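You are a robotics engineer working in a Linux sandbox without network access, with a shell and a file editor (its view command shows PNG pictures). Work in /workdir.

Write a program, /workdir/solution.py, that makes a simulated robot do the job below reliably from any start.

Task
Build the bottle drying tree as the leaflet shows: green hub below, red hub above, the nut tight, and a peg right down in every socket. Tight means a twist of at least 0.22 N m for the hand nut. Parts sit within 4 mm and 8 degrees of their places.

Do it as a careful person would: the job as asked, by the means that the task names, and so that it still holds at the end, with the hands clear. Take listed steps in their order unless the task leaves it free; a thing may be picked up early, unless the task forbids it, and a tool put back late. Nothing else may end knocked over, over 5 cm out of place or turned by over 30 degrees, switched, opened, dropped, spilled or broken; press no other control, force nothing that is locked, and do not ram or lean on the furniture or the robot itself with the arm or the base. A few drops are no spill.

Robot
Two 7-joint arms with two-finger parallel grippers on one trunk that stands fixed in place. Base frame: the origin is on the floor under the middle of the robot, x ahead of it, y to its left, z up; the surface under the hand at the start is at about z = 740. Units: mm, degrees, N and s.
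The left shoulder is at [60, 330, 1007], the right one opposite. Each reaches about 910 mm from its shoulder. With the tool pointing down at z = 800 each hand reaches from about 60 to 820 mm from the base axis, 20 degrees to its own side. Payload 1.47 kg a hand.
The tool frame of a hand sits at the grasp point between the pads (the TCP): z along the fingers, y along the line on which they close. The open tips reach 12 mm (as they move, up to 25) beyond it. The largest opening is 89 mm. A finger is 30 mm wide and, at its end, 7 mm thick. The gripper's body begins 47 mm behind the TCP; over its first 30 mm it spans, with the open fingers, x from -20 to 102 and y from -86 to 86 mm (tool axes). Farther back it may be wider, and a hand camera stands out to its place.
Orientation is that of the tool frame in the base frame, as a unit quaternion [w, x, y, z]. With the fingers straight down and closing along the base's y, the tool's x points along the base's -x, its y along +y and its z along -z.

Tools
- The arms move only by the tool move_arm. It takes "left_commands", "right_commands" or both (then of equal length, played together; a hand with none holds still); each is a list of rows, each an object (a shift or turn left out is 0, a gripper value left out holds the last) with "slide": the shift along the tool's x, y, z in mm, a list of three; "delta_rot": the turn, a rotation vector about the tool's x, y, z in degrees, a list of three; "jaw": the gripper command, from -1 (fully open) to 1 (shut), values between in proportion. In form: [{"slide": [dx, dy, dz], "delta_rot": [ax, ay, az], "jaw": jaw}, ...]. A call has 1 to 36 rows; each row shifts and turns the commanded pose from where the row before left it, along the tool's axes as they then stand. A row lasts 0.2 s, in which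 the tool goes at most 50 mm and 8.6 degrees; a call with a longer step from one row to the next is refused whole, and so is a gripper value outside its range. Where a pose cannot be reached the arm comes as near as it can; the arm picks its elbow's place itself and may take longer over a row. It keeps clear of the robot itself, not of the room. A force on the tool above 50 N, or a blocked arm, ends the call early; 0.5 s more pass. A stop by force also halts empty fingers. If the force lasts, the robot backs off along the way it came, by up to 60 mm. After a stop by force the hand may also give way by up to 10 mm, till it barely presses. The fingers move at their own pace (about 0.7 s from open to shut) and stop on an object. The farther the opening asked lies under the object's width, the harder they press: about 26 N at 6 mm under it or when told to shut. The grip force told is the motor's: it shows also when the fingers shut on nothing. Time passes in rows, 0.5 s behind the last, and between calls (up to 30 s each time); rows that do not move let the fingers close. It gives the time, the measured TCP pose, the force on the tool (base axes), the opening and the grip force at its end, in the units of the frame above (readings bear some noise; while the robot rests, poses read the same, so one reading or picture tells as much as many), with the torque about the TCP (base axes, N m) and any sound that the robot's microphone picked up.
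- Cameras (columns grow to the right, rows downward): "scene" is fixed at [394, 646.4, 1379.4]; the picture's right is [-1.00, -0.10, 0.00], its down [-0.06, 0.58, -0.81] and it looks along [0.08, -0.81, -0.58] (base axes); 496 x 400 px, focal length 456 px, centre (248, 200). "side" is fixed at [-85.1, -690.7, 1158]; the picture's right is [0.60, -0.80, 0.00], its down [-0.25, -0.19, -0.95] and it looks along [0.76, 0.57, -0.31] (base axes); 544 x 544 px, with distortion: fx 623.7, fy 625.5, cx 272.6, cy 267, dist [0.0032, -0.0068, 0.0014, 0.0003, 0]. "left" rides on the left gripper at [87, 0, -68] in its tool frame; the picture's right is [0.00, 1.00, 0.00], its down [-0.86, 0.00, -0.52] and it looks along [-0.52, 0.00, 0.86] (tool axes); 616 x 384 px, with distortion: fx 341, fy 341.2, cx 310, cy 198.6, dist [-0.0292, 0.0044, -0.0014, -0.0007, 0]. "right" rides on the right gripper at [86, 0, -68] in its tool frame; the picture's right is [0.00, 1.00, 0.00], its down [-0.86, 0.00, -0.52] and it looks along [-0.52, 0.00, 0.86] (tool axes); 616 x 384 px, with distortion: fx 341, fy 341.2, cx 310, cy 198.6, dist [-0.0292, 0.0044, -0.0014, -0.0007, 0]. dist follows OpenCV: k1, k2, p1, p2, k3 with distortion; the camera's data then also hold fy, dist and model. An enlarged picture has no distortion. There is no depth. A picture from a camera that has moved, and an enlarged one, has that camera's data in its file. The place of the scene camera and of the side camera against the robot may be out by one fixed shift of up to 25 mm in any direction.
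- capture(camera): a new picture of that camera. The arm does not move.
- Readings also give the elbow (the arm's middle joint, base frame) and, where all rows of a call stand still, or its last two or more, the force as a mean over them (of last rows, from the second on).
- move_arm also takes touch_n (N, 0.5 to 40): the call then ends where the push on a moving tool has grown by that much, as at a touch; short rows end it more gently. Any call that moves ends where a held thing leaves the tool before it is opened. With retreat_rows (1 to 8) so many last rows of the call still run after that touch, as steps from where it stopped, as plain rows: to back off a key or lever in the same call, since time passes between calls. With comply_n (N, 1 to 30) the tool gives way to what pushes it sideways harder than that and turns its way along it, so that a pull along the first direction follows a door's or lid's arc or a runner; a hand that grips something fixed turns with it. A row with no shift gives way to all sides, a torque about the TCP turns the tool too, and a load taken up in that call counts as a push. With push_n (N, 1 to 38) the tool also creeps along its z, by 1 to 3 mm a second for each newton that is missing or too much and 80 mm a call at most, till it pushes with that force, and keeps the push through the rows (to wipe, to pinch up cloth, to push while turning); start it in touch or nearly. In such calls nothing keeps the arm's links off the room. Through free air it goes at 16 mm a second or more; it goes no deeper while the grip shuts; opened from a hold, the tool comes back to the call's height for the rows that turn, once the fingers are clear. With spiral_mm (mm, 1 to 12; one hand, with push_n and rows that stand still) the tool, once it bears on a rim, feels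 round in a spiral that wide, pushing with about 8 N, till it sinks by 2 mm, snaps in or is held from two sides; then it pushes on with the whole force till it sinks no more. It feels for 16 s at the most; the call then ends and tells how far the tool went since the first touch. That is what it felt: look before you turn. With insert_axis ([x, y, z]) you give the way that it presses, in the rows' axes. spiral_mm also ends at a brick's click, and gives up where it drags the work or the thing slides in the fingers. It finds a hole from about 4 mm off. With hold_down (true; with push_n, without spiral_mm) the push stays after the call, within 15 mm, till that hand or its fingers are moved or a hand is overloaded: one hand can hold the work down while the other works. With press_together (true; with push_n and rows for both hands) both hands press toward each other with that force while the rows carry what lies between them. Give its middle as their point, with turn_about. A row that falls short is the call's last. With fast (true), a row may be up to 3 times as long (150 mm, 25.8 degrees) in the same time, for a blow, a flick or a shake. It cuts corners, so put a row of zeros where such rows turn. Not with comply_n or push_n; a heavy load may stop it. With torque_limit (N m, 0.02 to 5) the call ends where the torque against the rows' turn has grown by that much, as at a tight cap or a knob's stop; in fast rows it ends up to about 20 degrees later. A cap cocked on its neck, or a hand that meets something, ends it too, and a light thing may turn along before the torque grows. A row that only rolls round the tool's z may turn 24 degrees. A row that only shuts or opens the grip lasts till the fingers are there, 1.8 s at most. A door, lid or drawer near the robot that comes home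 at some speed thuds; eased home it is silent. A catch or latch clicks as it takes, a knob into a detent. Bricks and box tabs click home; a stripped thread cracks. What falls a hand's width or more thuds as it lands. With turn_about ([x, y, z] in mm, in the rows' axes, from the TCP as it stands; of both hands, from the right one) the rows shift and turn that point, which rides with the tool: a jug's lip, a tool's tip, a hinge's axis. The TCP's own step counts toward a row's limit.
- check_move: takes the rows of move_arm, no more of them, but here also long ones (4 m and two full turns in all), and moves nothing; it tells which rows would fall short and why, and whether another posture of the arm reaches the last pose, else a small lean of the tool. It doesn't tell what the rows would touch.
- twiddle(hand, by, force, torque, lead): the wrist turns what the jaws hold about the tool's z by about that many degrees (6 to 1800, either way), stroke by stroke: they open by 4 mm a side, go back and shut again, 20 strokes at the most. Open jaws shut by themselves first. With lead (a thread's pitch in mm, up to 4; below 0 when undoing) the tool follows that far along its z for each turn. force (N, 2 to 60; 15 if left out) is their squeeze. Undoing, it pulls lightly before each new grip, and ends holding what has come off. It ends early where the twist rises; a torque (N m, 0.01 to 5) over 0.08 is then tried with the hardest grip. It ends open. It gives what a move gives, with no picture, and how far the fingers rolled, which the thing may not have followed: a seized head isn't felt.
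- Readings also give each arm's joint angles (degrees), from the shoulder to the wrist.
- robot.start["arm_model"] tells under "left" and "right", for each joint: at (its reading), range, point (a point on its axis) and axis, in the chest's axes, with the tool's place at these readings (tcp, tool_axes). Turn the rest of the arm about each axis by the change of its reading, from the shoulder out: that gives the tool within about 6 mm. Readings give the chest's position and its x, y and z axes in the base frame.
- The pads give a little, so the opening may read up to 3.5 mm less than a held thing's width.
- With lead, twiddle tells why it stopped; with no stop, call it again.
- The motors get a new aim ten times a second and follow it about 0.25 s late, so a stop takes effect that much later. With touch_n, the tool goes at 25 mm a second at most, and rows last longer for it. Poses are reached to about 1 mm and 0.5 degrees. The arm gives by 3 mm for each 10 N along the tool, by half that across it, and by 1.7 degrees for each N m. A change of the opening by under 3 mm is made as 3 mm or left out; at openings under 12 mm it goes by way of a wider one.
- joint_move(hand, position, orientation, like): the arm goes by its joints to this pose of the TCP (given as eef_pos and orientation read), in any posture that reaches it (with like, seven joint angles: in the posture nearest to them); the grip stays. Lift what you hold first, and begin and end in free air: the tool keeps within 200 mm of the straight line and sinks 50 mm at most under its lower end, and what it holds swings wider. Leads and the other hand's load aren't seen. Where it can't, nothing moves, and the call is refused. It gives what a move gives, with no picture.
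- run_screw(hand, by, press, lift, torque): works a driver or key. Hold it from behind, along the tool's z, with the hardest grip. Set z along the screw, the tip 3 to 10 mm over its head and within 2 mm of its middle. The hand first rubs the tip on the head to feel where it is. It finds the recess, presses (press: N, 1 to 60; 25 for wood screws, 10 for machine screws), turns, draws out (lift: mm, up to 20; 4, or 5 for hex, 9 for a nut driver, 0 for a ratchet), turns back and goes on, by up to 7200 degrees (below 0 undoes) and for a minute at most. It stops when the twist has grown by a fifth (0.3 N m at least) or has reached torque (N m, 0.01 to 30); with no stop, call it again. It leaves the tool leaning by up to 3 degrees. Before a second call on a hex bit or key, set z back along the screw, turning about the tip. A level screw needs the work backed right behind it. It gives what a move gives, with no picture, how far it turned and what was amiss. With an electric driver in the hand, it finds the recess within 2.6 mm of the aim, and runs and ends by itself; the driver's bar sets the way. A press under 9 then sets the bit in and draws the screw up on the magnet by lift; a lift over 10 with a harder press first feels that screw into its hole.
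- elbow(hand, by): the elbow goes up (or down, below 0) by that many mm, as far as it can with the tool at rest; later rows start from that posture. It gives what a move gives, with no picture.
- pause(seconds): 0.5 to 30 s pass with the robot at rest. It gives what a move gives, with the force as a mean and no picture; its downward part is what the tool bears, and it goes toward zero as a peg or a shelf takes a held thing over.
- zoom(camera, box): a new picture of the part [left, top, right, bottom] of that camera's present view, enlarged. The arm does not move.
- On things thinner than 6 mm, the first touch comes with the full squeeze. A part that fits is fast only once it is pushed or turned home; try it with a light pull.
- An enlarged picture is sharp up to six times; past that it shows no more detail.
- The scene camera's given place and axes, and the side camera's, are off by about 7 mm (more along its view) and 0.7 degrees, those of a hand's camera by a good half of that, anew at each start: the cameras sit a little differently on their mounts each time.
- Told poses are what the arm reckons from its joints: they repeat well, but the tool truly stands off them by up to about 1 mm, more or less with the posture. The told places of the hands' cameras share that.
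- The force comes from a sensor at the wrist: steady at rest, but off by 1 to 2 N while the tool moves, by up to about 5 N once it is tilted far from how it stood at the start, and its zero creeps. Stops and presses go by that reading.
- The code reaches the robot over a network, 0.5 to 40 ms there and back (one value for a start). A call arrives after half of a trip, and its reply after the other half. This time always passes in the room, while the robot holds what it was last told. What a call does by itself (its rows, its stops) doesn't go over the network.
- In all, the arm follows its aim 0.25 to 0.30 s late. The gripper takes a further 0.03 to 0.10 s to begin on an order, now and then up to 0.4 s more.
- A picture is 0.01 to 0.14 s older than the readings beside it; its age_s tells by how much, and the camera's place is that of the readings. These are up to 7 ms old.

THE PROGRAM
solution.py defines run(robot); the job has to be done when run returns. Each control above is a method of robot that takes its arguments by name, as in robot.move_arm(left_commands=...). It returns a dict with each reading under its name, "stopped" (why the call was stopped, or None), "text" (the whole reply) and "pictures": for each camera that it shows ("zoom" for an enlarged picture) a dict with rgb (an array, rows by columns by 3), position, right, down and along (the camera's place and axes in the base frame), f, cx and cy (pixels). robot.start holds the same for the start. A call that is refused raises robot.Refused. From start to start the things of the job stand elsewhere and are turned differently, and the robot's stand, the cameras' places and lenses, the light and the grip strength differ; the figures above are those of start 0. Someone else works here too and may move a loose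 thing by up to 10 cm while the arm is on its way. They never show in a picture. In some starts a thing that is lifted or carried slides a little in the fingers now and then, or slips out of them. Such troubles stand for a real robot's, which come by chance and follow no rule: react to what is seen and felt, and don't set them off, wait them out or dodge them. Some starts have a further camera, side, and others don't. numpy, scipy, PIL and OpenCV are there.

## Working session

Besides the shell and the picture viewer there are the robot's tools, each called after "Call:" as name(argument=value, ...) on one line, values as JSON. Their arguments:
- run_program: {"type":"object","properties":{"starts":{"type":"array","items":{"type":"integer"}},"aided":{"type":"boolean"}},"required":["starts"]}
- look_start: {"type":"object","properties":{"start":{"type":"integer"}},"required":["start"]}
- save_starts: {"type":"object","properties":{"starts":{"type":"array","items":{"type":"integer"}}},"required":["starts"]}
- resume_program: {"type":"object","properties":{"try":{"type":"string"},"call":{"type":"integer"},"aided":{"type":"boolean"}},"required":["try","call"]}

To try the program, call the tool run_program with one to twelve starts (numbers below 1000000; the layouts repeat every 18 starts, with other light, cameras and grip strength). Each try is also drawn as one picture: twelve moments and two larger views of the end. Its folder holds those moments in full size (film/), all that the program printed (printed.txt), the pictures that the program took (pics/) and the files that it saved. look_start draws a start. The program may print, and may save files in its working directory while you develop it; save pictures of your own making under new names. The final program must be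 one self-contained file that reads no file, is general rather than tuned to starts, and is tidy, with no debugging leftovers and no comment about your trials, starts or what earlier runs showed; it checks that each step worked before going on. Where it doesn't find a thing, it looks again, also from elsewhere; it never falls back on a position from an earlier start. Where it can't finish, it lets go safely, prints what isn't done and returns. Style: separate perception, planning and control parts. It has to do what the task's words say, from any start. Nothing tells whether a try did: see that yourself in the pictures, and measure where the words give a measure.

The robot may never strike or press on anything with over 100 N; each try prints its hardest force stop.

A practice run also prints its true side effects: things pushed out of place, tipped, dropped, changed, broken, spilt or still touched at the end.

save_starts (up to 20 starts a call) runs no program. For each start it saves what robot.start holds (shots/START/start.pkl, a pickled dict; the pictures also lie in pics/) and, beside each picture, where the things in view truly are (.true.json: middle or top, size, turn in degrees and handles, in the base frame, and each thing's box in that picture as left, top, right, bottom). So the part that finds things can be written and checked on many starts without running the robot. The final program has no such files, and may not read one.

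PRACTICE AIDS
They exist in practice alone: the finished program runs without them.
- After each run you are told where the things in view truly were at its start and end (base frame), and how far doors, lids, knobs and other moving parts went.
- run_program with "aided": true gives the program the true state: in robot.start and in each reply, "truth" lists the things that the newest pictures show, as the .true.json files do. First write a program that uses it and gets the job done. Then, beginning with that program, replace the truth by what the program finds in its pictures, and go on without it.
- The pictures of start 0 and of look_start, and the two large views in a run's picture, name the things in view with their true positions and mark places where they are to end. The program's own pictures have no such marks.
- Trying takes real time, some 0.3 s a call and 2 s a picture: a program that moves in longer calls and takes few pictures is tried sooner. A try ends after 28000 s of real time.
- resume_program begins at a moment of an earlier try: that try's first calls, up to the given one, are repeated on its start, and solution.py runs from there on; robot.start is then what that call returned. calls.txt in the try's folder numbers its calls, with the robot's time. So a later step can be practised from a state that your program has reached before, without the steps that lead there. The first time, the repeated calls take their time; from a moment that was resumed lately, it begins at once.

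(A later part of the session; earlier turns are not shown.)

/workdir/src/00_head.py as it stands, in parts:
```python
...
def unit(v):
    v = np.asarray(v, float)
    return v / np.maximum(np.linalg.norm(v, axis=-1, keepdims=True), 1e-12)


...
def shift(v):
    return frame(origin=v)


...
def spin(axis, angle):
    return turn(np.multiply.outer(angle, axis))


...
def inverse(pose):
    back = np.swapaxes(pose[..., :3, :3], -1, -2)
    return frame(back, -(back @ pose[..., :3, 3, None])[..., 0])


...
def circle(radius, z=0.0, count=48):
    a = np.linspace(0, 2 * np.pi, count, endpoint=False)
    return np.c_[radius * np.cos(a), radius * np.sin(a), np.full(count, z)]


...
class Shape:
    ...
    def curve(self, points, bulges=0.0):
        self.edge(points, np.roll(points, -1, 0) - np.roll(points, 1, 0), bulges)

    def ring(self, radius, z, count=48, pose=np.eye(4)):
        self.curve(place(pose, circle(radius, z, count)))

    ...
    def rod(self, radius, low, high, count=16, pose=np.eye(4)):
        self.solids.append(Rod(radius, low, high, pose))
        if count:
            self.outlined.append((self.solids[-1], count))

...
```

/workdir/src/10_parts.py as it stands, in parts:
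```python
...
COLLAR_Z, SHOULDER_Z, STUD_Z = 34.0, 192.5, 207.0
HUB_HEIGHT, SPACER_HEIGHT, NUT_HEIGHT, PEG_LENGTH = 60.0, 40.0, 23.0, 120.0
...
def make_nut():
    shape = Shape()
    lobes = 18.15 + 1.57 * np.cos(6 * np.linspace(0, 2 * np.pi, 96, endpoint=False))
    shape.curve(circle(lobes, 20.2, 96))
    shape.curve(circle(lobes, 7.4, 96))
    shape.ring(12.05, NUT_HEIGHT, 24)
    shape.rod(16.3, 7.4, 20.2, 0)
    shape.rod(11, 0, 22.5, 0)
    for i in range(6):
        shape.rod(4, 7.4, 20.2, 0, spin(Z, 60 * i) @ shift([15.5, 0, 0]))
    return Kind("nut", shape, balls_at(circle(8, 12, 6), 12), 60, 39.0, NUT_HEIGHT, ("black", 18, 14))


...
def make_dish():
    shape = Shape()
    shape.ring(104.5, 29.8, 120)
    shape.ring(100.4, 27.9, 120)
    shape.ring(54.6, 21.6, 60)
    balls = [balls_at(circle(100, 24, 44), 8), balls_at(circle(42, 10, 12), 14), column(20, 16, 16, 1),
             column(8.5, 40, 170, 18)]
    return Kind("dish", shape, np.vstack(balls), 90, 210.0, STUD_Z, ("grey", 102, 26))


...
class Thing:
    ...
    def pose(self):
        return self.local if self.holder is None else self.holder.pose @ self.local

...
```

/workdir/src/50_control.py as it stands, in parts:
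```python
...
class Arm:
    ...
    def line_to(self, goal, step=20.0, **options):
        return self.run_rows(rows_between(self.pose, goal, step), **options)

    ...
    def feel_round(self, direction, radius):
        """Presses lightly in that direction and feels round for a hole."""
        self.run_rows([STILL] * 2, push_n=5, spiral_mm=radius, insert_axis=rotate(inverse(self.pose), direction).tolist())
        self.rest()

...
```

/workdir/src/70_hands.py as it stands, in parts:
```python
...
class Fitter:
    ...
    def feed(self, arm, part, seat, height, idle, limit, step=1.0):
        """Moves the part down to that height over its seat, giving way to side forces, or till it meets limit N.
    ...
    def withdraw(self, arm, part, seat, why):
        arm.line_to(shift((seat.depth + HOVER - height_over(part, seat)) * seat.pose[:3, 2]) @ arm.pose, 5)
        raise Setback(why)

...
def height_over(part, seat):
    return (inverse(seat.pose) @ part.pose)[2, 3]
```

```bash
cd /workdir && cat src/45_errands.py src/50_control.py src/55_crew.py
```

```text
# ======================================================================================
# Planning: grips, and which arm takes which part where
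# ======================================================================================


def grips(height, azimuths, tilts, depth):
    """Tool poses in a part's frame: the pads' point at depth lies on the part's axis at height.

    A positive tilt raises the camera's side of the hand.
    """
    azimuths, tilts = grid(azimuths, tilts)
    return shift(height * Z) @ spin(Z, azimuths) @ FINGERS_DOWN @ spin(Y, tilts) @ shift(-depth * Z)


# The post has to pass the gripper's body, the nut is turned about the tool's z,
# and a peg must not hide its own tip from the camera.
QUARTER = np.arange(0, 90, 22.5)
FITTING_GRIPS = {GREEN_HUB: grips(58, QUARTER, [-42, -48], 10), SPACER: grips(31, QUARTER, [-36, -44], 10),
                 RED_HUB: grips(57, QUARTER, [0, -15, -30, -45], 10), NUT: grips(14, [0], [0], 14),
                 PEG: grips(98, [0], [-60, -45, -30, -15, 0, 15, 30, 65], 10)}
SHIFTING_GRIPS = {GREEN_HUB: grips(57, QUARTER, [-45, -25, 0, 25], 10), SPACER: grips(31, QUARTER, [-45, -25, 0, 25], 10),
                  RED_HUB: grips(57, QUARTER, [-45, -25, 0, 25], 10), NUT: grips(16, [0], [-40, -25, -12, 0, 12, 25], 18),
                  PEG: grips(98, [0], [-90, -75, -60, -30, 0, 30, 75, 90], 10)}


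class Seat(Thing):
    """Where a part is to go. It comes in along the seat's z, and is in free air from depth mm above it."""

    def __init__(self, kind, local, holder, depth):
        super().__init__(kind, local, holder)
        self.depth = depth


def twins(kind):
    """The turns about its own axis that leave a part looking the same."""
    return spin(Z, np.arange(0, 360, 20.0 if kind is PEG else kind.period))


def backed_off(tools, distance):
    return tools @ shift(-distance * Z)


def opening_for(kind):
    return kind.width + 18


LOOK_DISTANCE, LEAVE_DISTANCE, LIFT, HOVER = 80.0, 60.0, 60.0, 18.0


def pick_routes(part, holds):
    """Routes [hold, twin]: look, come near, lift, grip."""
    tools = part.pose @ twins(part.kind)[None] @ holds[:, None]
    return np.stack([backed_off(tools, LOOK_DISTANCE), backed_off(tools, 30), shift(LIFT * Z) @ tools, tools], 2)


def put_routes(seat, holds):
    """Routes [hold, twin]: hover, half way in, leave, home."""
    tools = twins(seat.kind)[None] @ holds[:, None]
    above, half_way, home = (seat.pose @ shift(h * Z) @ tools for h in (seat.depth + HOVER, seat.depth / 2, 0))
    return np.stack([above, half_way, backed_off(home, LEAVE_DISTANCE), home], 2)


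@dataclass
class Errand:
    """An arm takes a part by a hold that also serves to put it in a seat."""
    cost: float
    arm: object = None
    part: Thing = None
    hold: np.ndarray = None
    seat: Seat = None


def plan_errands(arms, obstacles_for, parts, seats, holds):
    """The cheapest errand for each seat (rows) and part (columns); obstacles_for(arm, without) gives obstacles."""
    table = [[Errand(np.inf) for _ in parts] for _ in seats]
    opening = opening_for(seats[0].kind)
    leaning = (angle_between(holds[:, :3, 2], -Z) / 100) ** 2
    for arm in arms:
        picks = [rate_routes(arm.kinematics, pick_routes(part, holds), opening, obstacles_for(arm, []))[0].min(1)
                 for part in parts]
        usable = np.flatnonzero(np.isfinite(picks).any(0))
        for row, seat in zip(table, seats if len(usable) else []):
            puts = rate_routes(arm.kinematics, put_routes(seat, holds[usable]), opening,
                               obstacles_for(arm, parts if len(parts) == 1 else []))[0].min(1)
            for i, part in enumerate(parts):
                costs = (picks[i] + leaning)[usable] + puts + length(part.pose[:3, 3] - arm.kinematics.shoulder) / 1000
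                if costs.min() < row[i].cost:
                    row[i] = Errand(costs.min(), arm, part, holds[usable[costs.argmin()]], seat)
    return table


def share_out(table):
    """One errand for each seat, each with a part of its own, at the least cost in all."""
    rows, columns = linear_sum_assignment([[min(errand.cost, 100.0) for errand in row] for row in table])
    return [table[i][j] for i, j in zip(rows, columns)]


# ======================================================================================
# Control: one arm's motions and pictures
# ======================================================================================


class Setback(Exception):
    """A step did not work out; the message tells what was seen or felt."""


class Refusal(Setback):
    """The robot would not make a move."""


class Link:
    """The robot, with its newest readings."""

    def __init__(self, robot):
        self.robot, self.readings = robot, robot.start

    def call(self, control, **arguments):
        try:
            reply = getattr(self.robot, control)(**arguments)
        except self.robot.Refused as refusal:
            raise Refusal(f"{control} was refused: {refusal}") from refusal
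        if "left_eef_pos" in reply:
            self.readings = reply
        return reply


def rows_between(start, goal, step, degrees=6.0):
    """Rows of move_arm for a straight way."""
    way, twist = goal[:3, 3] - start[:3, 3], turn_of(inverse(start) @ goal)
    count = max(1, math.ceil(max(length(way) / step, length(twist) / degrees)))
    return [{"slide": rotate(inverse(start @ turn(twist * i / count)), way / count).tolist(),
             "delta_rot": (twist / count).tolist()} for i in range(count)]


STILL = {"slide": [0, 0, 0]}


class Arm:
    """An arm with its gripper and camera."""

    def __init__(self, link, side):
        self.link, self.side = link, side
        start = link.robot.start
        chest = frame(np.transpose(start["chest axes"]), start["chest position"])
        self.kinematics = Kinematics(start["arm_model"][side], chest)
        self.correction = np.eye(4)
        self.rest()
        self.lens = self.look()
        self.told_mount = inverse(self.pose) @ self.lens.told

    def reading(self, name):
        return np.array(self.link.readings[f"{self.side}_{name}"], float)

    @property
    def pose(self):
        return frame(Rotation.from_quat(np.roll(self.reading("orientation"), -1)).as_matrix(), self.reading("eef_pos"))

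    @property
    def joints(self):
        return self.reading("joint angles")

    @property
    def opening(self):
        return float(self.reading("opening"))

    @property
    def mount(self):
        """The camera's pose in the tool's frame."""
        return self.told_mount @ self.correction

    def rest(self):
        """Lets the arm come to rest; gives the force on the tool."""
        self.link.call("pause", seconds=0.5)
        return self.reading("mean force")

    def run_rows(self, rows, **options):
        """Gives the reason why the arm stopped early, or None."""
        for first in range(0, len(rows), 36):
            reply = self.link.call("move_arm", **{f"{self.side}_commands": rows[first:first + 36]}, **options)
            if reply["stopped"]:
                return reply["stopped"]
        return None

    def line_to(self, goal, step=20.0, **options):
        return self.run_rows(rows_between(self.pose, goal, step), **options)

    def feel_to(self, goal, limit=6.0):
        """Goes straight to the goal by a way that ought to be free, and stops at a touch."""
        start = self.pose
        if self.line_to(goal, 5.0, touch_n=limit):
            self.line_to(start, 5.0)
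            raise Setback(f"the {self.side} hand touched something on its way")

    def settle_on(self, goal, step=15.0, within=0.25):
        """Goes straight to the goal through free air and trims what the arm falls short by."""
        for _ in range(4):
            stopped = self.run_rows(rows_between(self.pose, goal, step) + [STILL])
            rest = inverse(self.pose) @ goal
            miss = max(length(rest[:3, 3]), length(turn_of(rest)))
            if stopped or miss < within:
                break
        if stopped or miss > 2.0:
            raise Setback(f"the {self.side} hand stayed {miss:.1f} off its aim ({stopped})")

    def swing_to(self, joints):
        """Goes to a posture by the joints, in pieces short enough to keep to the planned way."""
        start = self.joints
        pieces = math.ceil(np.max(np.abs(joints - start) / [50, 50, 70, 50, 70, 70, 170]) + 1e-6)
        for posture in np.linspace(start, joints, pieces + 1)[1:]:
            tool = self.kinematics.forward(posture)[0][0]
            reply = self.link.call("joint_move", hand=self.side, position=tool[:3, 3].tolist(), like=posture.tolist(),
                                   orientation=np.roll(Rotation.from_matrix(tool[:3, :3]).as_quat(), 1).tolist())
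            if reply["stopped"]:
                raise Setback(f"the {self.side} arm was stopped: {reply['stopped']}")

    def feel_round(self, direction, radius):
        """Presses lightly in that direction and feels round for a hole."""
        self.run_rows([STILL] * 2, push_n=5, spiral_mm=radius, insert_axis=rotate(inverse(self.pose), direction).tolist())
        self.rest()

    def twiddle(self, angle, torque, lead):
        return self.link.call("twiddle", hand=self.side, by=angle, force=25, torque=torque, lead=lead)["stopped"]

    def open_to(self, opening):
        self.run_rows([{"jaw": float(np.clip(1 - 2 * opening / FULL_OPENING, -1, 1))}])

    def shut(self):
        self.open_to(0.0)

    def view_from(self, picture):
        view = View(picture, self.correction)
        view.blockers.append((fingers_shape(self.opening), self.pose))
        return view

    def look(self):
        return self.view_from(self.link.call("capture", camera=self.side)["pictures"][self.side])

    def sees(self, points):
        """The share of the points that the camera has in its picture."""
        return self.lens.contains(self.lens.project(points, self.pose @ self.mount)[0]).mean()

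    def zoom_on(self, points, border=8.0):
        """An enlarged view of the points, with a border (mm) round them."""
        pixels, depths = self.lens.project(points, self.pose @ self.mount)
        border, size = border * self.lens.f / np.median(depths), self.lens.size
        low, high = np.clip(pixels.min(0) - border, 0, size), np.clip(pixels.max(0) + border, 0, size)
        half = size / 2 * np.clip(np.max((high - low) / size), 1 / 6, 0.95)
        middle = np.clip((low + high) / 2, half, size - half)
        box = np.r_[middle - half, middle + half].round(1).tolist()
        return self.view_from(self.link.call("zoom", camera=self.side, box=box)["pictures"]["zoom"])


LOOKOUT_Z = TABLE_Z + 390
LOOKOUTS = [(320, 400, 0), (420, 190, 0), (280, 180, -20), (480, 380, 10), (520, 200, -25)]


class Crew:
    """Both arms at the bench; takes them from place to place through free air."""

    def __init__(self, robot, bench):
        link = Link(robot)
        self.arms, self.bench = [Arm(link, "left"), Arm(link, "right")], bench

    def held_by(self, arm):
        return next(iter(self.bench.riding_on(arm)), None)

    def load(self, arm):
        part = self.held_by(arm)
        return part and part.balls(part.local)

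    def obstacles(self, arm, without=()):
        other = self.arms[arm is self.arms[0]]
        _, centres, radii = other.kinematics.link_balls(other.joints)
        balls = [self.bench.balls([*without, self.held_by(arm)]), np.c_[centres[0], radii],
                 balls_at(place(other.pose, [20, 0, -70.0]), 110)]
        return Obstacles(np.vstack(balls), self.bench.planes(), column(70, -260, 0, 5, shift(arm.kinematics.shoulder)))

    def travel(self, arm, posture):
        for refused in range(4):
            paths = joint_paths(arm.kinematics, arm.joints, posture, arm.opening, self.obstacles(arm), self.load(arm))
            path = next(itertools.islice(paths, refused, None), None)
            if path is None:
                return False
            try:
                for step in path:
                    arm.swing_to(step)
            except Refusal:
                continue
            arm.rest()
            return True
        return False

    def enter(self, arm, routes, opening, extra_cost=0.0):
        """Takes the arm to the first pose of the best of the routes; gives that route's number."""
        costs, postures = rate_routes(arm.kinematics, routes, opening, self.obstacles(arm), self.load(arm))
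        costs = costs + extra_cost + length(postures - arm.joints) / 800
        for best in np.argsort(costs)[:3]:
            if np.isfinite(costs[best]) and self.travel(arm, postures[best]):
                return best
        raise Setback(f"there is no clear way for the {arm.side} arm")

    def go_to_lookout(self, arm, number=0):
        """The first lookout is also where an arm waits, clear of the work and of the other arm."""
        (x, y, yaw), side = LOOKOUTS[number], np.sign(arm.kinematics.shoulder[1])
        tool = upright(x, side * y, LOOKOUT_Z, side * yaw) @ FINGERS_DOWN
        if length(arm.pose[:3, 3] - tool[:3, 3]) > 15 or length(turn_of(inverse(tool) @ arm.pose)) > 5:
            self.enter(arm, tool[None, None], arm.opening)
        if not self.held_by(arm) and arm.opening < FULL_OPENING - 5:
            arm.open_to(FULL_OPENING)

    def stand_back(self):
        for arm in sorted(self.arms, key=lambda arm: -arm.pose[1, 3] * arm.kinematics.shoulder[1]):
            self.go_to_lookout(arm)

    def aimed_at(self, arm, point, distance, azimuths, slants):
        """Tool poses in which the camera looks at the point, slanting from the upright by so many degrees."""
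        cameras = shift(point) @ spin(Z, azimuths) @ spin(X, 180 + np.asarray(slants)) @ shift(-distance * Z)
        return cameras @ inverse(arm.mount)
```

```bash
cd /workdir && cat src/60_scout.py src/70_hands.py src/80_task.py
```

```text
# ======================================================================================
# Perception with the arms: looking the table over, and measuring things from close by
# ======================================================================================

KIT = {DISH: 1, BLOCK: 2, GREEN_HUB: 1, RED_HUB: 1, SPACER: 1, NUT: 1}
ON_ITS_LEVEL, ANY_WAY = [5, 5, 0.15, 0.05, 0.05, 8], [5, 5, 5, 2, 2, 8]


class Scout:
    """Keeps what is believed of the bench true to what the hand cameras show."""

    def __init__(self, crew):
        self.crew, self.bench, self.calibrated = crew, crew.bench, set()

    def close_up(self, arm, thing, border):
        """An enlarged view of a thing, which knows what else stands in the line of sight."""
        view = arm.zoom_on(thing.balls()[:, :3], border + thing.kind.balls[:, 3].max())
        view.blockers += [(other.kind.shape, other.pose) for other in self.bench.things
                          if other not in (thing, thing.holder) and other.kind is not DISH]
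        return view

    def sight(self, arm, thing, slack=ON_ITS_LEVEL, reach=20.0):
        """The pose of a thing that stands within reach mm of where it is believed to, or None."""
        if arm.sees(thing.balls()[:, :3]) < 0.7:
            return None
        kind, view = thing.kind, self.close_up(arm, thing, reach)
        guesses = thing.pose[None] if kind in (DISH, PEG) else yawed(thing.pose, kind.period)
        pose, support = recognise(view, kind.shape, guesses, slack if arm in self.calibrated else ANY_WAY, reach,
                                  1.0 if kind.width < 50 else 2.0)
        return pose if support > GOOD_SUPPORT else None

    def survey(self):
        """Finds all that stands on the table, from more lookouts for as long as something is missing."""
        self.crew.stand_back()
        charts, found = [], []
        for number, arm in itertools.product(range(len(LOOKOUTS)), self.crew.arms):
            self.crew.go_to_lookout(arm, number)
            charts.append(Chart(arm.look()))
            for kind in KIT:
                self.find_in(charts[-1], arm, kind, found)
            if len(charts) >= 4:
                self.map_surroundings(charts)
                if self.bench.one(LEAFLET) and not self.missing(found):
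                    break
        self.crew.stand_back()
        if self.missing(found):
            raise Setback("not found on the table: " + ", ".join(kind.name for kind in self.missing(found)))

    def missing(self, found):
        return [kind for kind, count in KIT.items()
                if sum(thing in found or thing.holder is not None for thing in self.bench.all(kind)) < count]

    def map_surroundings(self, charts):
        self.bench.outline, pose = table_outline(charts), find_leaflet(charts)
        if pose is not None:
            self.bench.things = [t for t in self.bench.things if t.kind is not LEAFLET] + [Thing(LEAFLET, pose)]

    def find_in(self, chart, arm, kind, found):
        """Takes a close look at each patch of the kind's colour, and adds what it proves to be to found."""
        for spot in chart.spots(kind) if kind in self.missing(found) else []:
            taken = any(length(spot - thing.pose[:3, 3]) < thing.kind.width / 2 + 10 for thing in found)
            if taken or kind not in self.missing(found):
                continue
            known = [thing for thing in self.bench.all(kind) if thing not in found]
            thing = min(known, key=lambda t: length(t.pose[:3, 3] - spot), default=None) or Thing(kind, shift(spot))
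            before = thing.pose
            thing.put(frame(before[:3, :3], spot))
            pose = self.sight(arm, thing, reach=20 + kind.width / 8)
            thing.put(before if pose is None else upright(*pose[:2, 3], TABLE_Z, yaw_of(pose)))
            if pose is not None:
                found.append(thing)
                if not known:
                    self.bench.things += [thing] + [Thing(k, local, thing) for k, local in COMES_WITH.get(kind, [])]

    def calibrate(self, arm):
        """Finds how the camera sits on the hand, by looking at a hub from several sides."""
        hub = min(self.bench.all(GREEN_HUB) + self.bench.all(RED_HUB),
                  key=lambda thing: length(thing.pose[:3, 3] - arm.kinematics.shoulder))
        azimuths, slants = grid(np.arange(0, 360, 20.0), [-5, -30, -50])
        sightings, used = [], []
        for distance in (260, 170, 170, 170, 170, 170):
            tools = self.crew.aimed_at(arm, place(hub.pose, 35 * Z), distance, azimuths, slants)
            alike = sum(np.exp(-length(turn_of(inverse(tool) @ tools)) / 45) for tool in used)
            used.append(tools[self.crew.enter(arm, tools[:, None], arm.opening, 6 * alike)])
            pose = self.sight(arm, hub)
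            if pose is None:
                raise Setback(f"the {hub.kind.name} is not where it was")
            camera = arm.pose @ arm.mount
            sightings.append((camera, inverse(camera) @ pose))
        correction, disagreement = solve_mount(sightings)
        if disagreement > 2.5:
            raise Setback(f"the views of the {hub.kind.name} disagree by {disagreement:.1f} mm")
        arm.correction = correction
        self.calibrated.add(arm)
        self.crew.go_to_lookout(arm)

    def inspect_tree(self):
        """Tells from close by how the square post, and so the whole tree, is turned."""
        dish, red_hub = self.bench.one(DISH), self.bench.one(RED_HUB)
        top = red_hub if red_hub.holder is dish else self.bench.one(POST)
        arm = min(self.crew.arms, key=lambda arm: length(dish.pose[:3, 3] - arm.kinematics.shoulder)
                  + (500 if self.crew.held_by(arm) else 0))
        tools = self.crew.aimed_at(arm, place(dish.pose, SHOULDER_Z * Z), 190, *grid(np.arange(0, 360, 20.0), [-40]))
        self.crew.enter(arm, tools[:, None], arm.opening)
        pose = self.sight(arm, top)
        self.crew.go_to_lookout(arm)
        if pose is None:
            raise Setback(f"the {top.kind.name} does not show where the dish stands")
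        pose = pose @ inverse(top.local)
        dish.put(upright(*pose[:2, 3], TABLE_Z, yaw_of(pose)))

    def confirm(self, arm, thing, within=8.0):
        """Measures a thing anew; it has to be close to where it was believed to be."""
        view = self.close_up(arm, thing, 10.0)
        pose, support = recognise(view, thing.kind.shape, thing.pose[None], [5, 5, 0.15, 0.05, 0.05, 1], 8.0)
        if support < GOOD_SUPPORT or np.max(length(thing.balls(pose) - thing.balls())) > within:
            raise Setback(f"the {thing.kind.name} is not where it was")
        thing.put(pose, thing.holder)

    def pinpoint(self, arm, thing):
        """Measures the post or a hub on it from both sides of the held part, and moves the tree to match."""
        views, middle = [], arm.pose
        for aside in (-28, 28):
            arm.feel_to(middle @ shift(aside * Y))
            arm.rest()
            views.append(self.close_up(arm, thing, 8.0))
        pose, support = fit_shape(views, thing.kind.shape, thing.pose, [3, 3, 0.5, 0.05, 0.05, 3], 4.0)
        if support < GOOD_SUPPORT:
            raise Setback(f"the {thing.kind.name} is not where it was")
        tree = thing.holder
        tree.put(pose @ inverse(thing.local) if thing.kind is POST else shift((pose - thing.pose)[:3, 3]) @ tree.pose)
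        thing.put(pose, tree)

    def gauge(self, arm, part):
        """Measures how a part lies in the fingers, where it can slide and tip between the pads."""
        arm.rest()
        if arm.opening < part.kind.width - 8:
            raise Setback(f"the {part.kind.name} is no longer between the fingers")
        view, pads = self.close_up(arm, part, 14.0), inverse(part.local) @ shift(10 * Z)
        fits = [fit_shape([view], part.kind.shape, part.pose, [3, 0.5, 3, 0.5, 5, 0.5], 3.0, pads)]
        guesses = part.pose @ pads @ spin(Y, np.arange(-30, 31, 3.0)) @ inverse(pads)
        scores, pixels = search_shape(view, part.kind.shape, guesses, 14.0)
        guess = guesses[scores.argmax()]
        guess[:3, 3] = view.at_depth(pixels[scores.argmax()], view.project(guess[:3, 3])[1])
        fits.append(fit_shape([view], part.kind.shape, guess, [6, 1, 6, 0.5, 8, 0.5], 4.0, pads))
        pose, support = fits[1] if fits[1][1] > fits[0][1] + 0.05 else fits[0]
        if support < GOOD_SUPPORT:
            raise Setback(f"the {part.kind.name} does not show in the fingers as it was gripped")
        part.put(pose, arm)


# ======================================================================================
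# Control: taking parts and fitting them
# ======================================================================================

TIGHTENING_TORQUE = 0.3
GIVE = 0.12


class Fitter:
    """The handling steps. One that fails backs the hand out the way it came, and raises a Setback."""

    def __init__(self, crew, scout):
        self.crew, self.scout, self.bench = crew, scout, crew.bench

    def pick(self, errand):
        arm, part, opening = errand.arm, errand.part, opening_for(errand.part.kind)
        arm.open_to(opening)
        hold = twins(part.kind)[self.crew.enter(arm, pick_routes(part, errand.hold[None])[0], opening)] @ errand.hold
        outside = arm.pose
        try:
            for short in (30, 0):
                self.scout.confirm(arm, part)
                arm.feel_to(backed_off(part.pose @ hold, short))
                arm.rest()
            self.scout.confirm(arm, part, 3.0)
            arm.shut()
            if abs(arm.opening - part.kind.width) > 6:
                raise Setback(f"the fingers shut to {arm.opening:.0f} mm on the {part.kind.name}")
        except Setback:
            arm.open_to(opening)
            arm.line_to(outside, 10)
            raise
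        part.put(part.pose, arm)
        arm.feel_to(shift(LIFT * Z) @ arm.pose, 15)

    def hover(self, arm, part, seat):
        """Brings the held part over its seat, and turns the seat to the twin that suits the arm."""
        self.scout.gauge(arm, part)
        routes = put_routes(seat, inverse(part.local)[None])[0]
        seat.local = seat.local @ twins(part.kind)[self.crew.enter(arm, routes, opening_for(part.kind))]

    def line_up(self, arm, part, seat, landmark):
        """Sets the held part just over the way into its seat, by what the camera shows of both."""
        self.hover(arm, part, seat)
        self.scout.gauge(arm, part)
        self.scout.pinpoint(arm, landmark)
        arm.feel_to(tool_for(part, seat, seat.depth + HOVER / 2))
        self.scout.gauge(arm, part)
        arm.settle_on(tool_for(part, seat, seat.depth + 3))

    def feed(self, arm, part, seat, height, idle, limit, step=1.0):
        """Moves the part down to that height over its seat, giving way to side forces, or till it meets limit N.

        idle is the force on the tool in free air. Gives the height reached.
        """
        for _ in range(12):
            now, side_force = height_over(part, seat), rotate(inverse(seat.pose), arm.rest() - idle)[:2]
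            down = min(now - height, 8 * step)
            way = np.r_[GIVE * side_force * (length(side_force) > 1.5), -down]
            stopped = arm.line_to(shift(rotate(seat.pose, way)) @ arm.pose, step, touch_n=limit)
            if height_over(part, seat) > now - 1.0 if stopped else down < 8 * step:
                break
        arm.rest()
        return height_over(part, seat)

    def withdraw(self, arm, part, seat, why):
        arm.line_to(shift((seat.depth + HOVER - height_over(part, seat)) * seat.pose[:3, 2]) @ arm.pose, 5)
        raise Setback(why)

    def let_go(self, arm, part, pose, holder):
        arm.open_to(opening_for(part.kind))
        part.put(pose, holder)
        arm.line_to(backed_off(arm.pose, LEAVE_DISTANCE), 10)
        arm.rest()

    def set_down(self, arm, part, seat):
        self.hover(arm, part, seat)
        self.scout.gauge(arm, part)
        arm.feel_to(tool_for(part, seat, seat.depth + 5))
        height = self.feed(arm, part, seat, -4, arm.rest(), 3)
        if height > 4:
            self.withdraw(arm, part, seat, f"the {part.kind.name} met something {height:.0f} mm over its place")
        self.let_go(arm, part, seat.pose, seat.holder)

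    def slide_on(self, arm, part, seat):
        """Threads a hub or the spacer on the square post and takes it all the way down."""
        self.line_up(arm, part, seat, self.bench.one(POST))
        idle, shoulder = arm.rest(), seat.depth - (STUD_Z - SHOULDER_Z)
        if self.feed(arm, part, seat, shoulder - 8, idle, 4) > shoulder - 4:
            arm.feel_round(-seat.pose[:3, 2], 2.0)
        if height_over(part, seat) > shoulder - 4:
            self.withdraw(arm, part, seat, f"the {part.kind.name} did not go on the post")
        self.feed(arm, part, seat, 5, idle, 9, 5.0)
        height = self.feed(arm, part, seat, -4, idle, 4)
        if height > 4:
            self.withdraw(arm, part, seat, f"the {part.kind.name} stuck {height:.0f} mm over its seat")
        self.let_go(arm, part, seat.pose, seat.holder)

    def start_nut(self, arm, nut, seat):
        self.line_up(arm, nut, seat, self.bench.one(RED_HUB))
        if self.feed(arm, nut, seat, seat.depth - 8, arm.rest(), 3) > seat.depth - 2:
            arm.feel_round(-Z, 3.0)
        for _ in range(6):
            if arm.twiddle(1800, TIGHTENING_TORQUE, THREAD_PITCH):
                break
        self.let_go(arm, nut, seat.pose, seat.holder)

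    def plug_in(self, arm, peg, seat):
        self.line_up(arm, peg, seat, seat.holder)
        idle = arm.rest()
        if self.feed(arm, peg, seat, seat.depth - 4, idle, 3) > seat.depth - 1:
            self.withdraw(arm, peg, seat, "the peg met the socket's rim")
        self.feed(arm, peg, seat, -5, idle, 22, 1.5)
        self.let_go(arm, peg, seat.pose, seat.holder)


def tool_for(part, seat, height):
    return seat.pose @ shift(height * Z) @ inverse(part.local)


def height_over(part, seat):
    return (inverse(seat.pose) @ part.pose)[2, 3]


# ======================================================================================
# The job
# ======================================================================================

ATTEMPTS = 6


class Job:
    """The leaflet's steps, in their order."""

    def __init__(self, robot):
        self.bench = Bench()
        self.crew = Crew(robot, self.bench)
        self.scout = Scout(self.crew)
        self.fitter = Fitter(self.crew, self.scout)

    def steps(self):
        steps = [(f"the {kind.name} on the post", self.stack, kind) for kind in (GREEN_HUB, SPACER, RED_HUB)]
        steps.append(("the nut tight", self.stack, NUT))
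        return steps + [(f"peg {n} in the {hub.name}", self.add_peg, hub) for hub in (GREEN_HUB, RED_HUB) for n in "1234"]

    def take_stock(self):
        """Looks at everything anew."""
        if len(self.scout.calibrated) < 2:
            self.scout.survey()
        for arm in self.crew.arms:
            if arm not in self.scout.calibrated:
                self.scout.calibrate(arm)
        self.scout.survey()
        self.scout.inspect_tree()

    def fetch(self, kind, seats, wanted):
        """Takes a part of that kind in hand for one of the first few (wanted) seats."""
        for _ in range(3):
            parts = self.bench.loose(kind)
            table = plan_errands(self.crew.arms, self.crew.obstacles, parts, seats, FITTING_GRIPS[kind])
            errands = [errand for errand in share_out(table) if errand.seat in seats[:wanted]]
            if errands:
                errand = max(errands, key=lambda errand: errand.cost)
                self.fitter.pick(errand)
                return errand
            self.bring_near(parts, seats[:wanted])
        raise Setback(f"no hand can take the {kind.name} so as to fit it")

    def bring_near(self, parts, seats):
        """Moves a part to a place from which a hand can take it to one of the seats."""
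        kind = parts[0].kind
        for spot in self.bench.free_spots(parts)[:12]:
            stop = Seat(kind, shift(spot), None, 0.0)
            onward = plan_errands(self.crew.arms, self.crew.obstacles, [stop], seats, FITTING_GRIPS[kind])
            errand = share_out(plan_errands(self.crew.arms, self.crew.obstacles, parts, [stop], SHIFTING_GRIPS[kind]))[0]
            if errand.arm and any(row[0].arm for row in onward):
                self.fitter.pick(errand)
                self.fitter.set_down(errand.arm, errand.part, stop)
                self.crew.stand_back()
                return
        raise Setback(f"no hand can get at the {kind.name}")

    def stack(self, kind):
        seat = Seat(kind, shift(SEAT_Z[kind.name] * Z), self.bench.one(DISH), STUD_Z - SEAT_Z[kind.name])
        errand = self.fetch(kind, [seat], 1)
        (self.fitter.start_nut if kind is NUT else self.fitter.slide_on)(errand.arm, errand.part, seat)

    def empty_sockets(self, hub):
        seats = [Seat(PEG, mouth @ shift(-SOCKET_DEPTH * Z), hub, SOCKET_DEPTH) for mouth in hub.kind.mouths]
        return [seat for seat in seats
                if all(angle_between(peg.local[:3, 2], seat.local[:3, 2]) > 20 for peg in self.bench.riding_on(hub))]

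    def add_peg(self, kind):
        now = self.empty_sockets(self.bench.one(kind))
        later = self.empty_sockets(self.bench.one(RED_HUB)) if kind is GREEN_HUB else []
        errand = self.fetch(PEG, now + later, len(now))
        self.fitter.plug_in(errand.arm, errand.part, errand.seat)

    def carry_out(self):
        steps, up_to_date, setbacks = self.steps(), False, 0
        while steps and setbacks < ATTEMPTS:
            name, action, kind = steps[0]
            try:
                if not up_to_date:
                    self.take_stock()
                action(kind)
                self.crew.stand_back()
                steps, up_to_date, setbacks = steps[1:], True, 0
            except Setback as setback:
                print(f"Setback with {name}: {setback}")
                up_to_date, setbacks = False, setbacks + 1
        return [name for name, _, _ in steps]


def run(robot):
    undone = Job(robot).carry_out()
    print("Not done: " + "; ".join(undone) if undone else "The drying tree is built.")
```

```bash
cd /workdir && cat dev/dbg.py dev/build.sh dev/once.py dev/show.py dev/lib.py dev/layouts.py; ls runs runs/012 | head -50
```

```text
# ---------------- debugging (development only) ----------------
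import pickle, time, os, traceback
np.set_printoptions(precision=2,suppress=True,linewidth=200)
def six(T): return np.r_[T[:3,3],turn_of(T)]
_N=[0]; _CALLS=[0]; _TRUTH={}; _T0=time.time()
def log(*a):
    with open('log.txt','a') as f: print('[%d]'%_CALLS[0],*a,file=f)
_call=Link.call
def _counted(self,control,**k):
    _CALLS[0]+=1
    try: r=_call(self,control,**k)
    except Refusal as e: log('REFUSED',e); raise
    if r.get('stopped'): log('      stop:',control,r['stopped'][:110])
    if control=='twiddle': log('      twiddle',r.get('fingers rolled'),r.get('strokes'),r[k['hand']+'_eef_pos'])
    if 'spiral_mm' in k: log('      SPIRAL',r['text'].split('\n')[-2:])
    if control=='zoom':
        os.makedirs('zoom',exist_ok=True)
    if control in('zoom','capture'): _TRUTH['now']=r.get('truth')
    return r
Link.call=_counted
_fit=fit_shape; _quiet=[0]
def _show(views,shape,pose,sup,guess=None,pivot=np.eye(4)):
    name=next(k.name for k in (GREEN_HUB,RED_HUB,SPACER,NUT,PEG,BLOCK,DISH,POST,LEAFLET) if k.shape is shape)
    os.makedirs('fit',exist_ok=True); _N[0]+=1
    for j,v in enumerate(views):
        im=(255*(v.rgb/255)**0.7).astype('u1')
        for p in v.edges_of(shape,pose)[1]: cv2.circle(im,(int(p[0]*16),int(p[1]*16)),14,(0,255,255),-1,cv2.LINE_AA,4)
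        cv2.putText(im,'%d [%d] %s %.2f'%(_N[0],_CALLS[0],name,sup),(5,20),0,0.7,(255,255,255),2)
        cv2.imwrite('fit/%03d_%d_%s.jpg'%(_N[0],j,name.replace(' ','')),im[...,::-1],[1,80])
    with open('fits.pkl','ab') as f: pickle.dump(dict(n=_N[0],call=_CALLS[0],name=name,pose=pose,sup=sup,guess=guess,pivot=pivot,cams=[v.pose for v in views],tool=views[-1].blockers[0][1],blockers=[(next((k.name for k in (GREEN_HUB,RED_HUB,SPACER,NUT,PEG,BLOCK,DISH,POST,LEAFLET) if k.shape is s),None),p) for s,p in views[-1].blockers]),f)
    log('   fit',_N[0],name,'sup %.2f'%sup,'at',pose[:3,3],'yaw %.1f'%yaw_of(pose),*(['d',six(inverse(guess@pivot)@pose@pivot)] if guess is not None else []))
def fit_shape(views,shape,guess,slack,reach=3.0,pivot=np.eye(4)):
    pose,sup=_fit(views,shape,guess,slack,reach,pivot)
    if not _quiet[0]: _show(views,shape,pose,sup,guess,pivot)
    return pose,sup
_rec=recognise
def recognise(view,shape,guesses,*a,**k):
    _quiet[0]+=1
    try: pose,sup=_rec(view,shape,guesses,*a,**k)
    finally: _quiet[0]-=1
    _show([view],shape,pose,sup,guesses[len(guesses)//2]); return pose,sup
def _name(x):
    if isinstance(x,Arm): return x.side
    if isinstance(x,Thing): return '%s%s'%(x.kind.name,x.pose[:3,3].round())
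    if isinstance(x,Kind): return x.name
    if isinstance(x,Errand): return 'errand(%.2f %s %s tilt %.0f)'%(x.cost,x.arm.side,_name(x.part),np.degrees(np.arctan2(x.hold[2,0],-x.hold[2,2])))
    if isinstance(x,(int,float)): return '%.2f'%x
    if isinstance(x,np.ndarray) and x.shape==(4,4): return str(six(x))
    if isinstance(x,tuple): return ' '.join(map(_name,x))
    return ''
def _trace(owner,names):
    for n in names.split():
        def w(f,n):
            def g(*a,**k):
                if n!='feed': log('>',n,*map(_name,a))
                r=f(*a,**k)
                if n=='feed': log('   feed to %.1f -> %.1f'%(a[4],r),'F',rotate(inverse(a[3].pose),a[1].reading('mean force')-a[5]),'off',six(inverse(a[3].pose)@a[2].pose))
                elif r is not None: log('<',n,_name(r))
                return r
            return g
        if owner is None: globals()[n]=w(globals()[n],n)
        elif hasattr(owner,n): setattr(owner,n,w(getattr(owner,n),n))
_trace(None,'solve_mount'); _trace(Scout,'survey calibrate inspect_tree standing_out'); _trace(Fitter,'pick set_down slide_on start_nut tighten plug_in feed press_home')
_si=Setback.__init__
def _s(self,*a): _si(self,*a); log('SETBACK',*a)
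Setback.__init__=_s
_run=run
def run(robot):
    try: _run(robot)
    finally: log('real time %.0f'%(time.time()-_T0))
#!/bin/bash
# build.sh [extra dev files]: concatenates src and the extras into solution.py
cd /workdir; cat src/*.py > solution.py; for f in "$@"; do cat dev/$f >> solution.py; done; python3 -m py_compile solution.py && wc -l solution.py
ATTEMPTS=3
import sys,glob
sys.path.insert(0,'/workdir/dev')
from mont import mont
from PIL import Image
d=glob.glob('/workdir/runs/'+sys.argv[1]+'*')[0]
F=[f for n in sys.argv[2].split(',') for f in sorted(glob.glob(d+'/fit/%03d_*'%int(n)))]
mont([Image.open(f) for f in F],'/tmp/m.png',min(len(F),3),float(sys.argv[3]) if len(sys.argv)>3 else 0.8)
import glob,pickle,sys,time
import numpy as np
sys.path.insert(0,'/workdir/dev')
from mont import mont
np.set_printoptions(precision=2,suppress=True,linewidth=200)
exec(compile(''.join(open(f).read() for f in sorted(glob.glob('/workdir/src/*.py'))),'solution','exec'))
def draw(view,shape,pose,txt=None,im=None,col=(0,255,255)):
    im=(255*(view.rgb/255)**0.7).astype('u1') if im is None else im
    for p in view.edges_of(shape,pose)[1]: cv2.circle(im,(int(p[0]*16),int(p[1]*16)),16,col,-1,cv2.LINE_AA,4)
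    if txt: cv2.putText(im,txt,(5,20),0,0.7,(255,255,255),2)
    return im
def six(T): return np.r_[T[:3,3],turn_of(T)]
KINDS={'drip dish':DISH,'green hub':GREEN_HUB,'red hub':RED_HUB,'spacer':SPACER,'drying peg':PEG,'hand nut':NUT,'peg block':BLOCK}
from lib import *
import json,os
LEAF={2:(955,-107,-83),4:(883,-327,-83.5),8:(829,104,-90),9:(958,-253,-72),13:(886,-398,-101),14:(868,-75,-68),15:(927,-87,-89)}
def layout(s):
    T={}
    for f in glob.glob(f'/workdir/shots/{s}/pics/*.true.json'):
        d=json.load(open(f)); d=d if isinstance(d,list) else d.get('things',d)
        for t in d: T[(t['name'],tuple(t['centre']))]=t
    if os.path.exists(f'/workdir/data/survey_{s}.pkl'):
        for d in pickle.load(open(f'/workdir/data/survey_{s}.pkl','rb')):
            for t in d['truth']: T[(t['name'],tuple(t['centre']))]=t
    things=[Thing(KINDS[n],upright(*c[:2],740,t['yaw'])) for (n,c),t in T.items() if n in KINDS and n not in('drying peg','peg block')]
    for side in(1,-1):
        P=[t for (n,c),t in T.items() if n=='drying peg' and c[1]*side>0]
        b=Thing(BLOCK,upright(*np.mean([t['centre'][:2] for t in P],0),740,P[0]['yaw'])); things.append(b)
        things+=[Thing(PEG,h,b) for h in BLOCK_HOLES]
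    l=next(((*c[:2],t['yaw']) for (n,c),t in T.items() if n=='leaflet'),LEAF.get(s,(900,-300,-90)))
    things.append(Thing(LEAFLET,upright(l[0],l[1],740,l[2]+90)@shift([-96,0,0])))
    st=pickle.load(open(f'/workdir/shots/{s}/start.pkl','rb'))
    chest=frame(np.transpose(st['chest axes']),st['chest position'])
    return things,{a:Kinematics(st['arm_model'][a],chest) for a in('left','right')}
runs:
002_start0
003_start0
004_start0
005_start0
006_start0
007_start12
007_start15
008_start10
008_start13
008_start14
008_start17
008_start2
008_start4
008_start5
008_start7
008_start8
008_start9
009_start0
010_start0
011_start0
012_start1ls: cannot access 'runs/012': No such file or directory
```

View /workdir/start0/pics/000_scene.png

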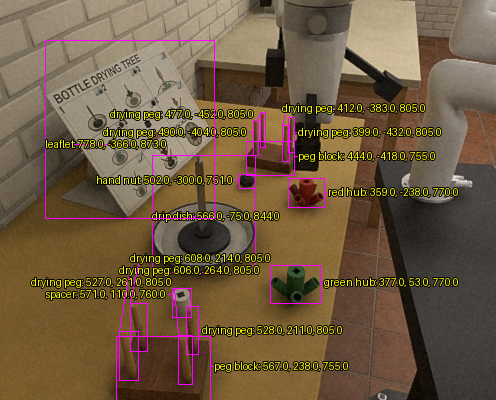

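```bash
cd /workdir && python3 - <<'EOF'
import re
def sub(path, old, new):
    s=open(path).read(); assert s.count(old)==1,(path,old[:50],s.count(old)); open(path,'w').write(s.replace(old,new))
sub('src/10_parts.py','''    lobes = 18.15 + 1.57 * np.cos(6 * np.linspace(0, 2 * np.pi, 96, endpoint=False))
    shape.curve(circle(lobes, 20.2, 96))
    shape.curve(circle(lobes, 7.4, 96))
    shape.ring(12.05, NUT_HEIGHT, 24)
    shape.rod(16.3, 7.4, 20.2, 0)
    shape.rod(11, 0, 22.5, 0)
    for i in range(6):
        shape.rod(4, 7.4, 20.2, 0, spin(Z, 60 * i) @ shift([15.5, 0, 0]))
''','''    lobes = 17.18 + 1.37 * np.cos(6 * np.linspace(0, 2 * np.pi, 96, endpoint=False))
    for z, outward in ((6.33, -1), (19.03, 1)):
        shape.curve(circle(lobes, z, 96), 1.33 * unit(circle(1, outward, 96)))
    shape.ring(13, 20.36, 24)
    shape.rod(16.9, 5.3, 20.06, 0)
    shape.rod(12.7, 0, 22.5, 0)
    for i in range(6):
        shape.rod(4.5, 5.5, 19.86, 0, spin(Z, 60 * i) @ shift([15.2, 0, 0]))
''')
sub('src/10_parts.py','''    shape.ring(104.5, 29.8, 120)
    shape.ring(100.4, 27.9, 120)
    shape.ring(54.6, 21.6, 60)
''','''    shape.ring(104.3, 30.2, 120)
    shape.ring(100.3, 28.4, 120)
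    shape.ring(54, 8.3, 60)
    shape.ring(54, 18.9, 60)
    shape.rod(54, 8.3, 18.9, 0)
    shape.rod(8, 18.9, SHOULDER_Z, 0)
''')
sub('src/70_hands.py','''GIVE = 0.12''','''GIVE = 0.2''')
sub('src/70_hands.py','''        if self.feed(arm, part, seat, shoulder - 8, idle, 4) > shoulder - 4:
            arm.feel_round(-seat.pose[:3, 2], 2.0)
        if height_over(part, seat) > shoulder - 4:
            self.withdraw(arm, part, seat, f"the {part.kind.name} did not go on the post")
''','''        for twist in (0, 3, -6, 9, -12, 15, -18):
            if twist:
                arm.line_to(part.pose @ shift(Z) @ spin(Z, twist) @ inverse(part.local))
            if self.feed(arm, part, seat, shoulder - 10, idle, 5) < shoulder - 7:
                break
        else:
            self.withdraw(arm, part, seat, f"the {part.kind.name} did not go on the post")
''')
sub('src/50_control.py','within=0.25','within=0.4')
EOF
cat > dev/ed.py <<'EOF'
def sub(path, old, new):
    path='/workdir/'+path
    s=open(path).read(); assert s.count(old)==1,(path,old[:50],s.count(old)); open(path,'w').write(s.replace(old,new))
EOF
cat dev/t5.py | head -60; dev/build.sh dbg.py once.py
```

```text
from lib import *
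V=pickle.load(open('/workdir/data/nutviews.pkl','rb'))
def mk(d):
    c=d['cam']; v=View(dict(f=d['f'],cx=d['centre'][0],cy=d['centre'][1],rgb=d['rgb'],right=c[:3,0],down=c[:3,1],along=c[:3,2],position=c[:3,3])); v.blockers.append((fingers_shape(d['opening']),d['tool'])); return v
A=np.linspace(0,2*np.pi,96,endpoint=False)
def nut(p):
    a,b,c,z0,z1,rc,ro=p; s=Shape(); r=a+b*np.cos(6*A)+c*np.cos(12*A)-ro
    s.curve(circle(r,z1-ro,96),ro*unit(circle(1,1,96))); s.curve(circle(r,z0+ro,96),ro*unit(circle(1,-1,96))); s.ring(rc,z1,24)
    s.rod(a-b+c-.3,z0+.3,z1-.3,0); s.rod(rc-.3,0,22.5,0)
    for i in range(6): s.rod(4.5,z0+.5,z1-.5,0,spin(Z,60*i)@shift([a+b+c-4.7,0,0]))
    return s
def dish(p):
    s=Shape(); s.ring(p[0],p[1],120); s.ring(p[2],p[3],120); s.ring(p[4],p[5],60); s.ring(p[4],p[6],60); s.rod(p[4],p[5],p[6],0); s.rod(9,30,207,0); return s
ims=[]
for name,make,p in(('nut',nut,[18.4,1.57,0,6,20.5,12.4,1.]),('dish',dish,[104.5,29.8,100.4,27.9,55,10,21.6])):
    D=[d for d in V if d['kind']==name]; vs=[mk(d) for d in D]; p=np.array(p,float); n=len(p)
    P=fit_shape(vs,make(p),D[0]['pose'],[3,3,.01,.01,.01,3],3)[0]; x=np.r_[p,np.zeros(3),np.zeros(3*len(vs))]
    pose=lambda x,i: P@nudge([x[n],x[n+1],0,0,0,x[n+2]])@shift(x[n+3+3*i:n+6+3*i])
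    for reach in (14,10,8,6,4,4,3,3):
        obs=[]; s=make(x[:n])
        for i,v in enumerate(vs):
            pts,px,N,sc=v.edges_of(s,pose(x,i)); idx=np.array([length(s.outline(place(inverse(pose(x,i)),v.pose[:3,3]))[0]-q).argmin() for q in pts])
            pl,st=edge_candidates(v,px,N,reach); b=st*np.exp(-.5*(pl/reach/.6)**2); j=b.argmax(1); r=np.arange(len(j))
            obs.append((idx,px+N*pl[r,j][:,None],N,np.sqrt(st[r,j])))
        def res(x):
            s=make(x[:n]); return np.concatenate([w*np.sum((v.project(place(pose(x,i),s.outline(place(inverse(pose(x,i)),v.pose[:3,3]))[0][idx]))[0]-t)*N,1) for i,(v,(idx,t,N,w)) in enumerate(zip(vs,obs))]+[np.tile(x[n+3:]/.5,30),(x[:n]-p)/2,x[n:n+3]/2])
        x=least_squares(res,x,loss="soft_l1",x_scale=0.1).x
    print(name,x[:n],x[n+3:].reshape(-1,3))
    for i,v in enumerate(vs):
        Q,s=fit_shape([v],make(x[:n]),pose(x,i),[5,5,5,2,2,3],2); print('  free',six(inverse(pose(x,i))@Q),s); ims.append(draw(v,make(x[:n]),pose(x,i)))
mont(ims,'/tmp/m.png',3,.85)
1686 solution.py
```

Call:
run_program(starts=[1])

```text
start 1: the program ran to its end; ended at 1242 s after 834 calls; force stops 0; side effects: none; picture: runs/013_start1/film.png
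truly, at the start (base frame, mm): drip dish middle [450.0, -20.0, 844.0], turned -174.0 degrees; green hub middle [399.0, 290.0, 770.0], turned -149.0 degrees; red hub middle [309.0, -245.0, 770.0], turned -4.0 degrees; spacer middle [675.0, 243.0, 760.0], turned 136.0 degrees; drying peg middle [477.0, 214.0, 805.0], turned -83.0 degrees; drying peg middle [557.0, 224.0, 805.0], turned -83.0 degrees; drying peg middle [484.0, 164.0, 805.0], turned -83.0 degrees; drying peg middle [563.0, 175.0, 805.0], turned -83.0 degrees; drying peg middle [454.0, -300.0, 805.0], turned -136.0 degrees; drying peg middle [510.0, -358.0, 805.0], turned -136.0 degrees; drying peg middle [418.0, -335.0, 805.0], turned -136.0 degrees; drying peg middle [474.0, -393.0, 805.0], turned -136.0 degrees; hand nut middle [473.0, -214.0, 751.0], turned -85.0 degrees; peg block middle [520.0, 194.0, 755.0], turned -83.0 degrees; peg block middle [464.0, -347.0, 755.0], turned -136.0 degrees; leaflet middle [713.0, -356.0, 873.0], turned -113.0 degrees
truly, at the end (base frame, mm): drip dish middle [450.0, -20.0, 844.0], turned -174.0 degrees; green hub middle [450.0, -20.0, 804.0], turned -84.0 degrees; red hub middle [450.0, -20.0, 904.0], turned -83.0 degrees; spacer middle [449.0, -20.0, 854.0], turned 97.0 degrees; drying peg middle [412.0, -67.0, 833.0], turned -129.0 degrees; drying peg middle [390.0, -27.0, 934.0], turned 160.0 degrees; drying peg middle [488.0, 27.0, 833.0], turned -47.0 degrees; drying peg middle [508.0, -12.0, 934.0], turned 162.0 degrees; drying peg middle [454.0, -300.0, 805.0], turned -136.0 degrees; drying peg middle [497.0, -58.0, 833.0], turned -153.0 degrees; drying peg middle [404.0, 19.0, 834.0], turned -105.0 degrees; drying peg middle [442.0, 40.0, 933.0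], turned 30.0 degrees; hand nut middle [450.0, -20.0, 945.0], turned -69.0 degrees; peg block middle [464.0, -347.0, 755.0], turned -136.0 degrees; leaflet middle [713.0, -356.0, 873.0], turned -113.0 degrees
Setback with peg 4 in the red hub: the peg is not where it was
Setback with peg 4 in the red hub: the peg is not where it was
Setback with peg 4 in the red hub: the peg is not where it was
Not done: peg 4 in the red hub
```

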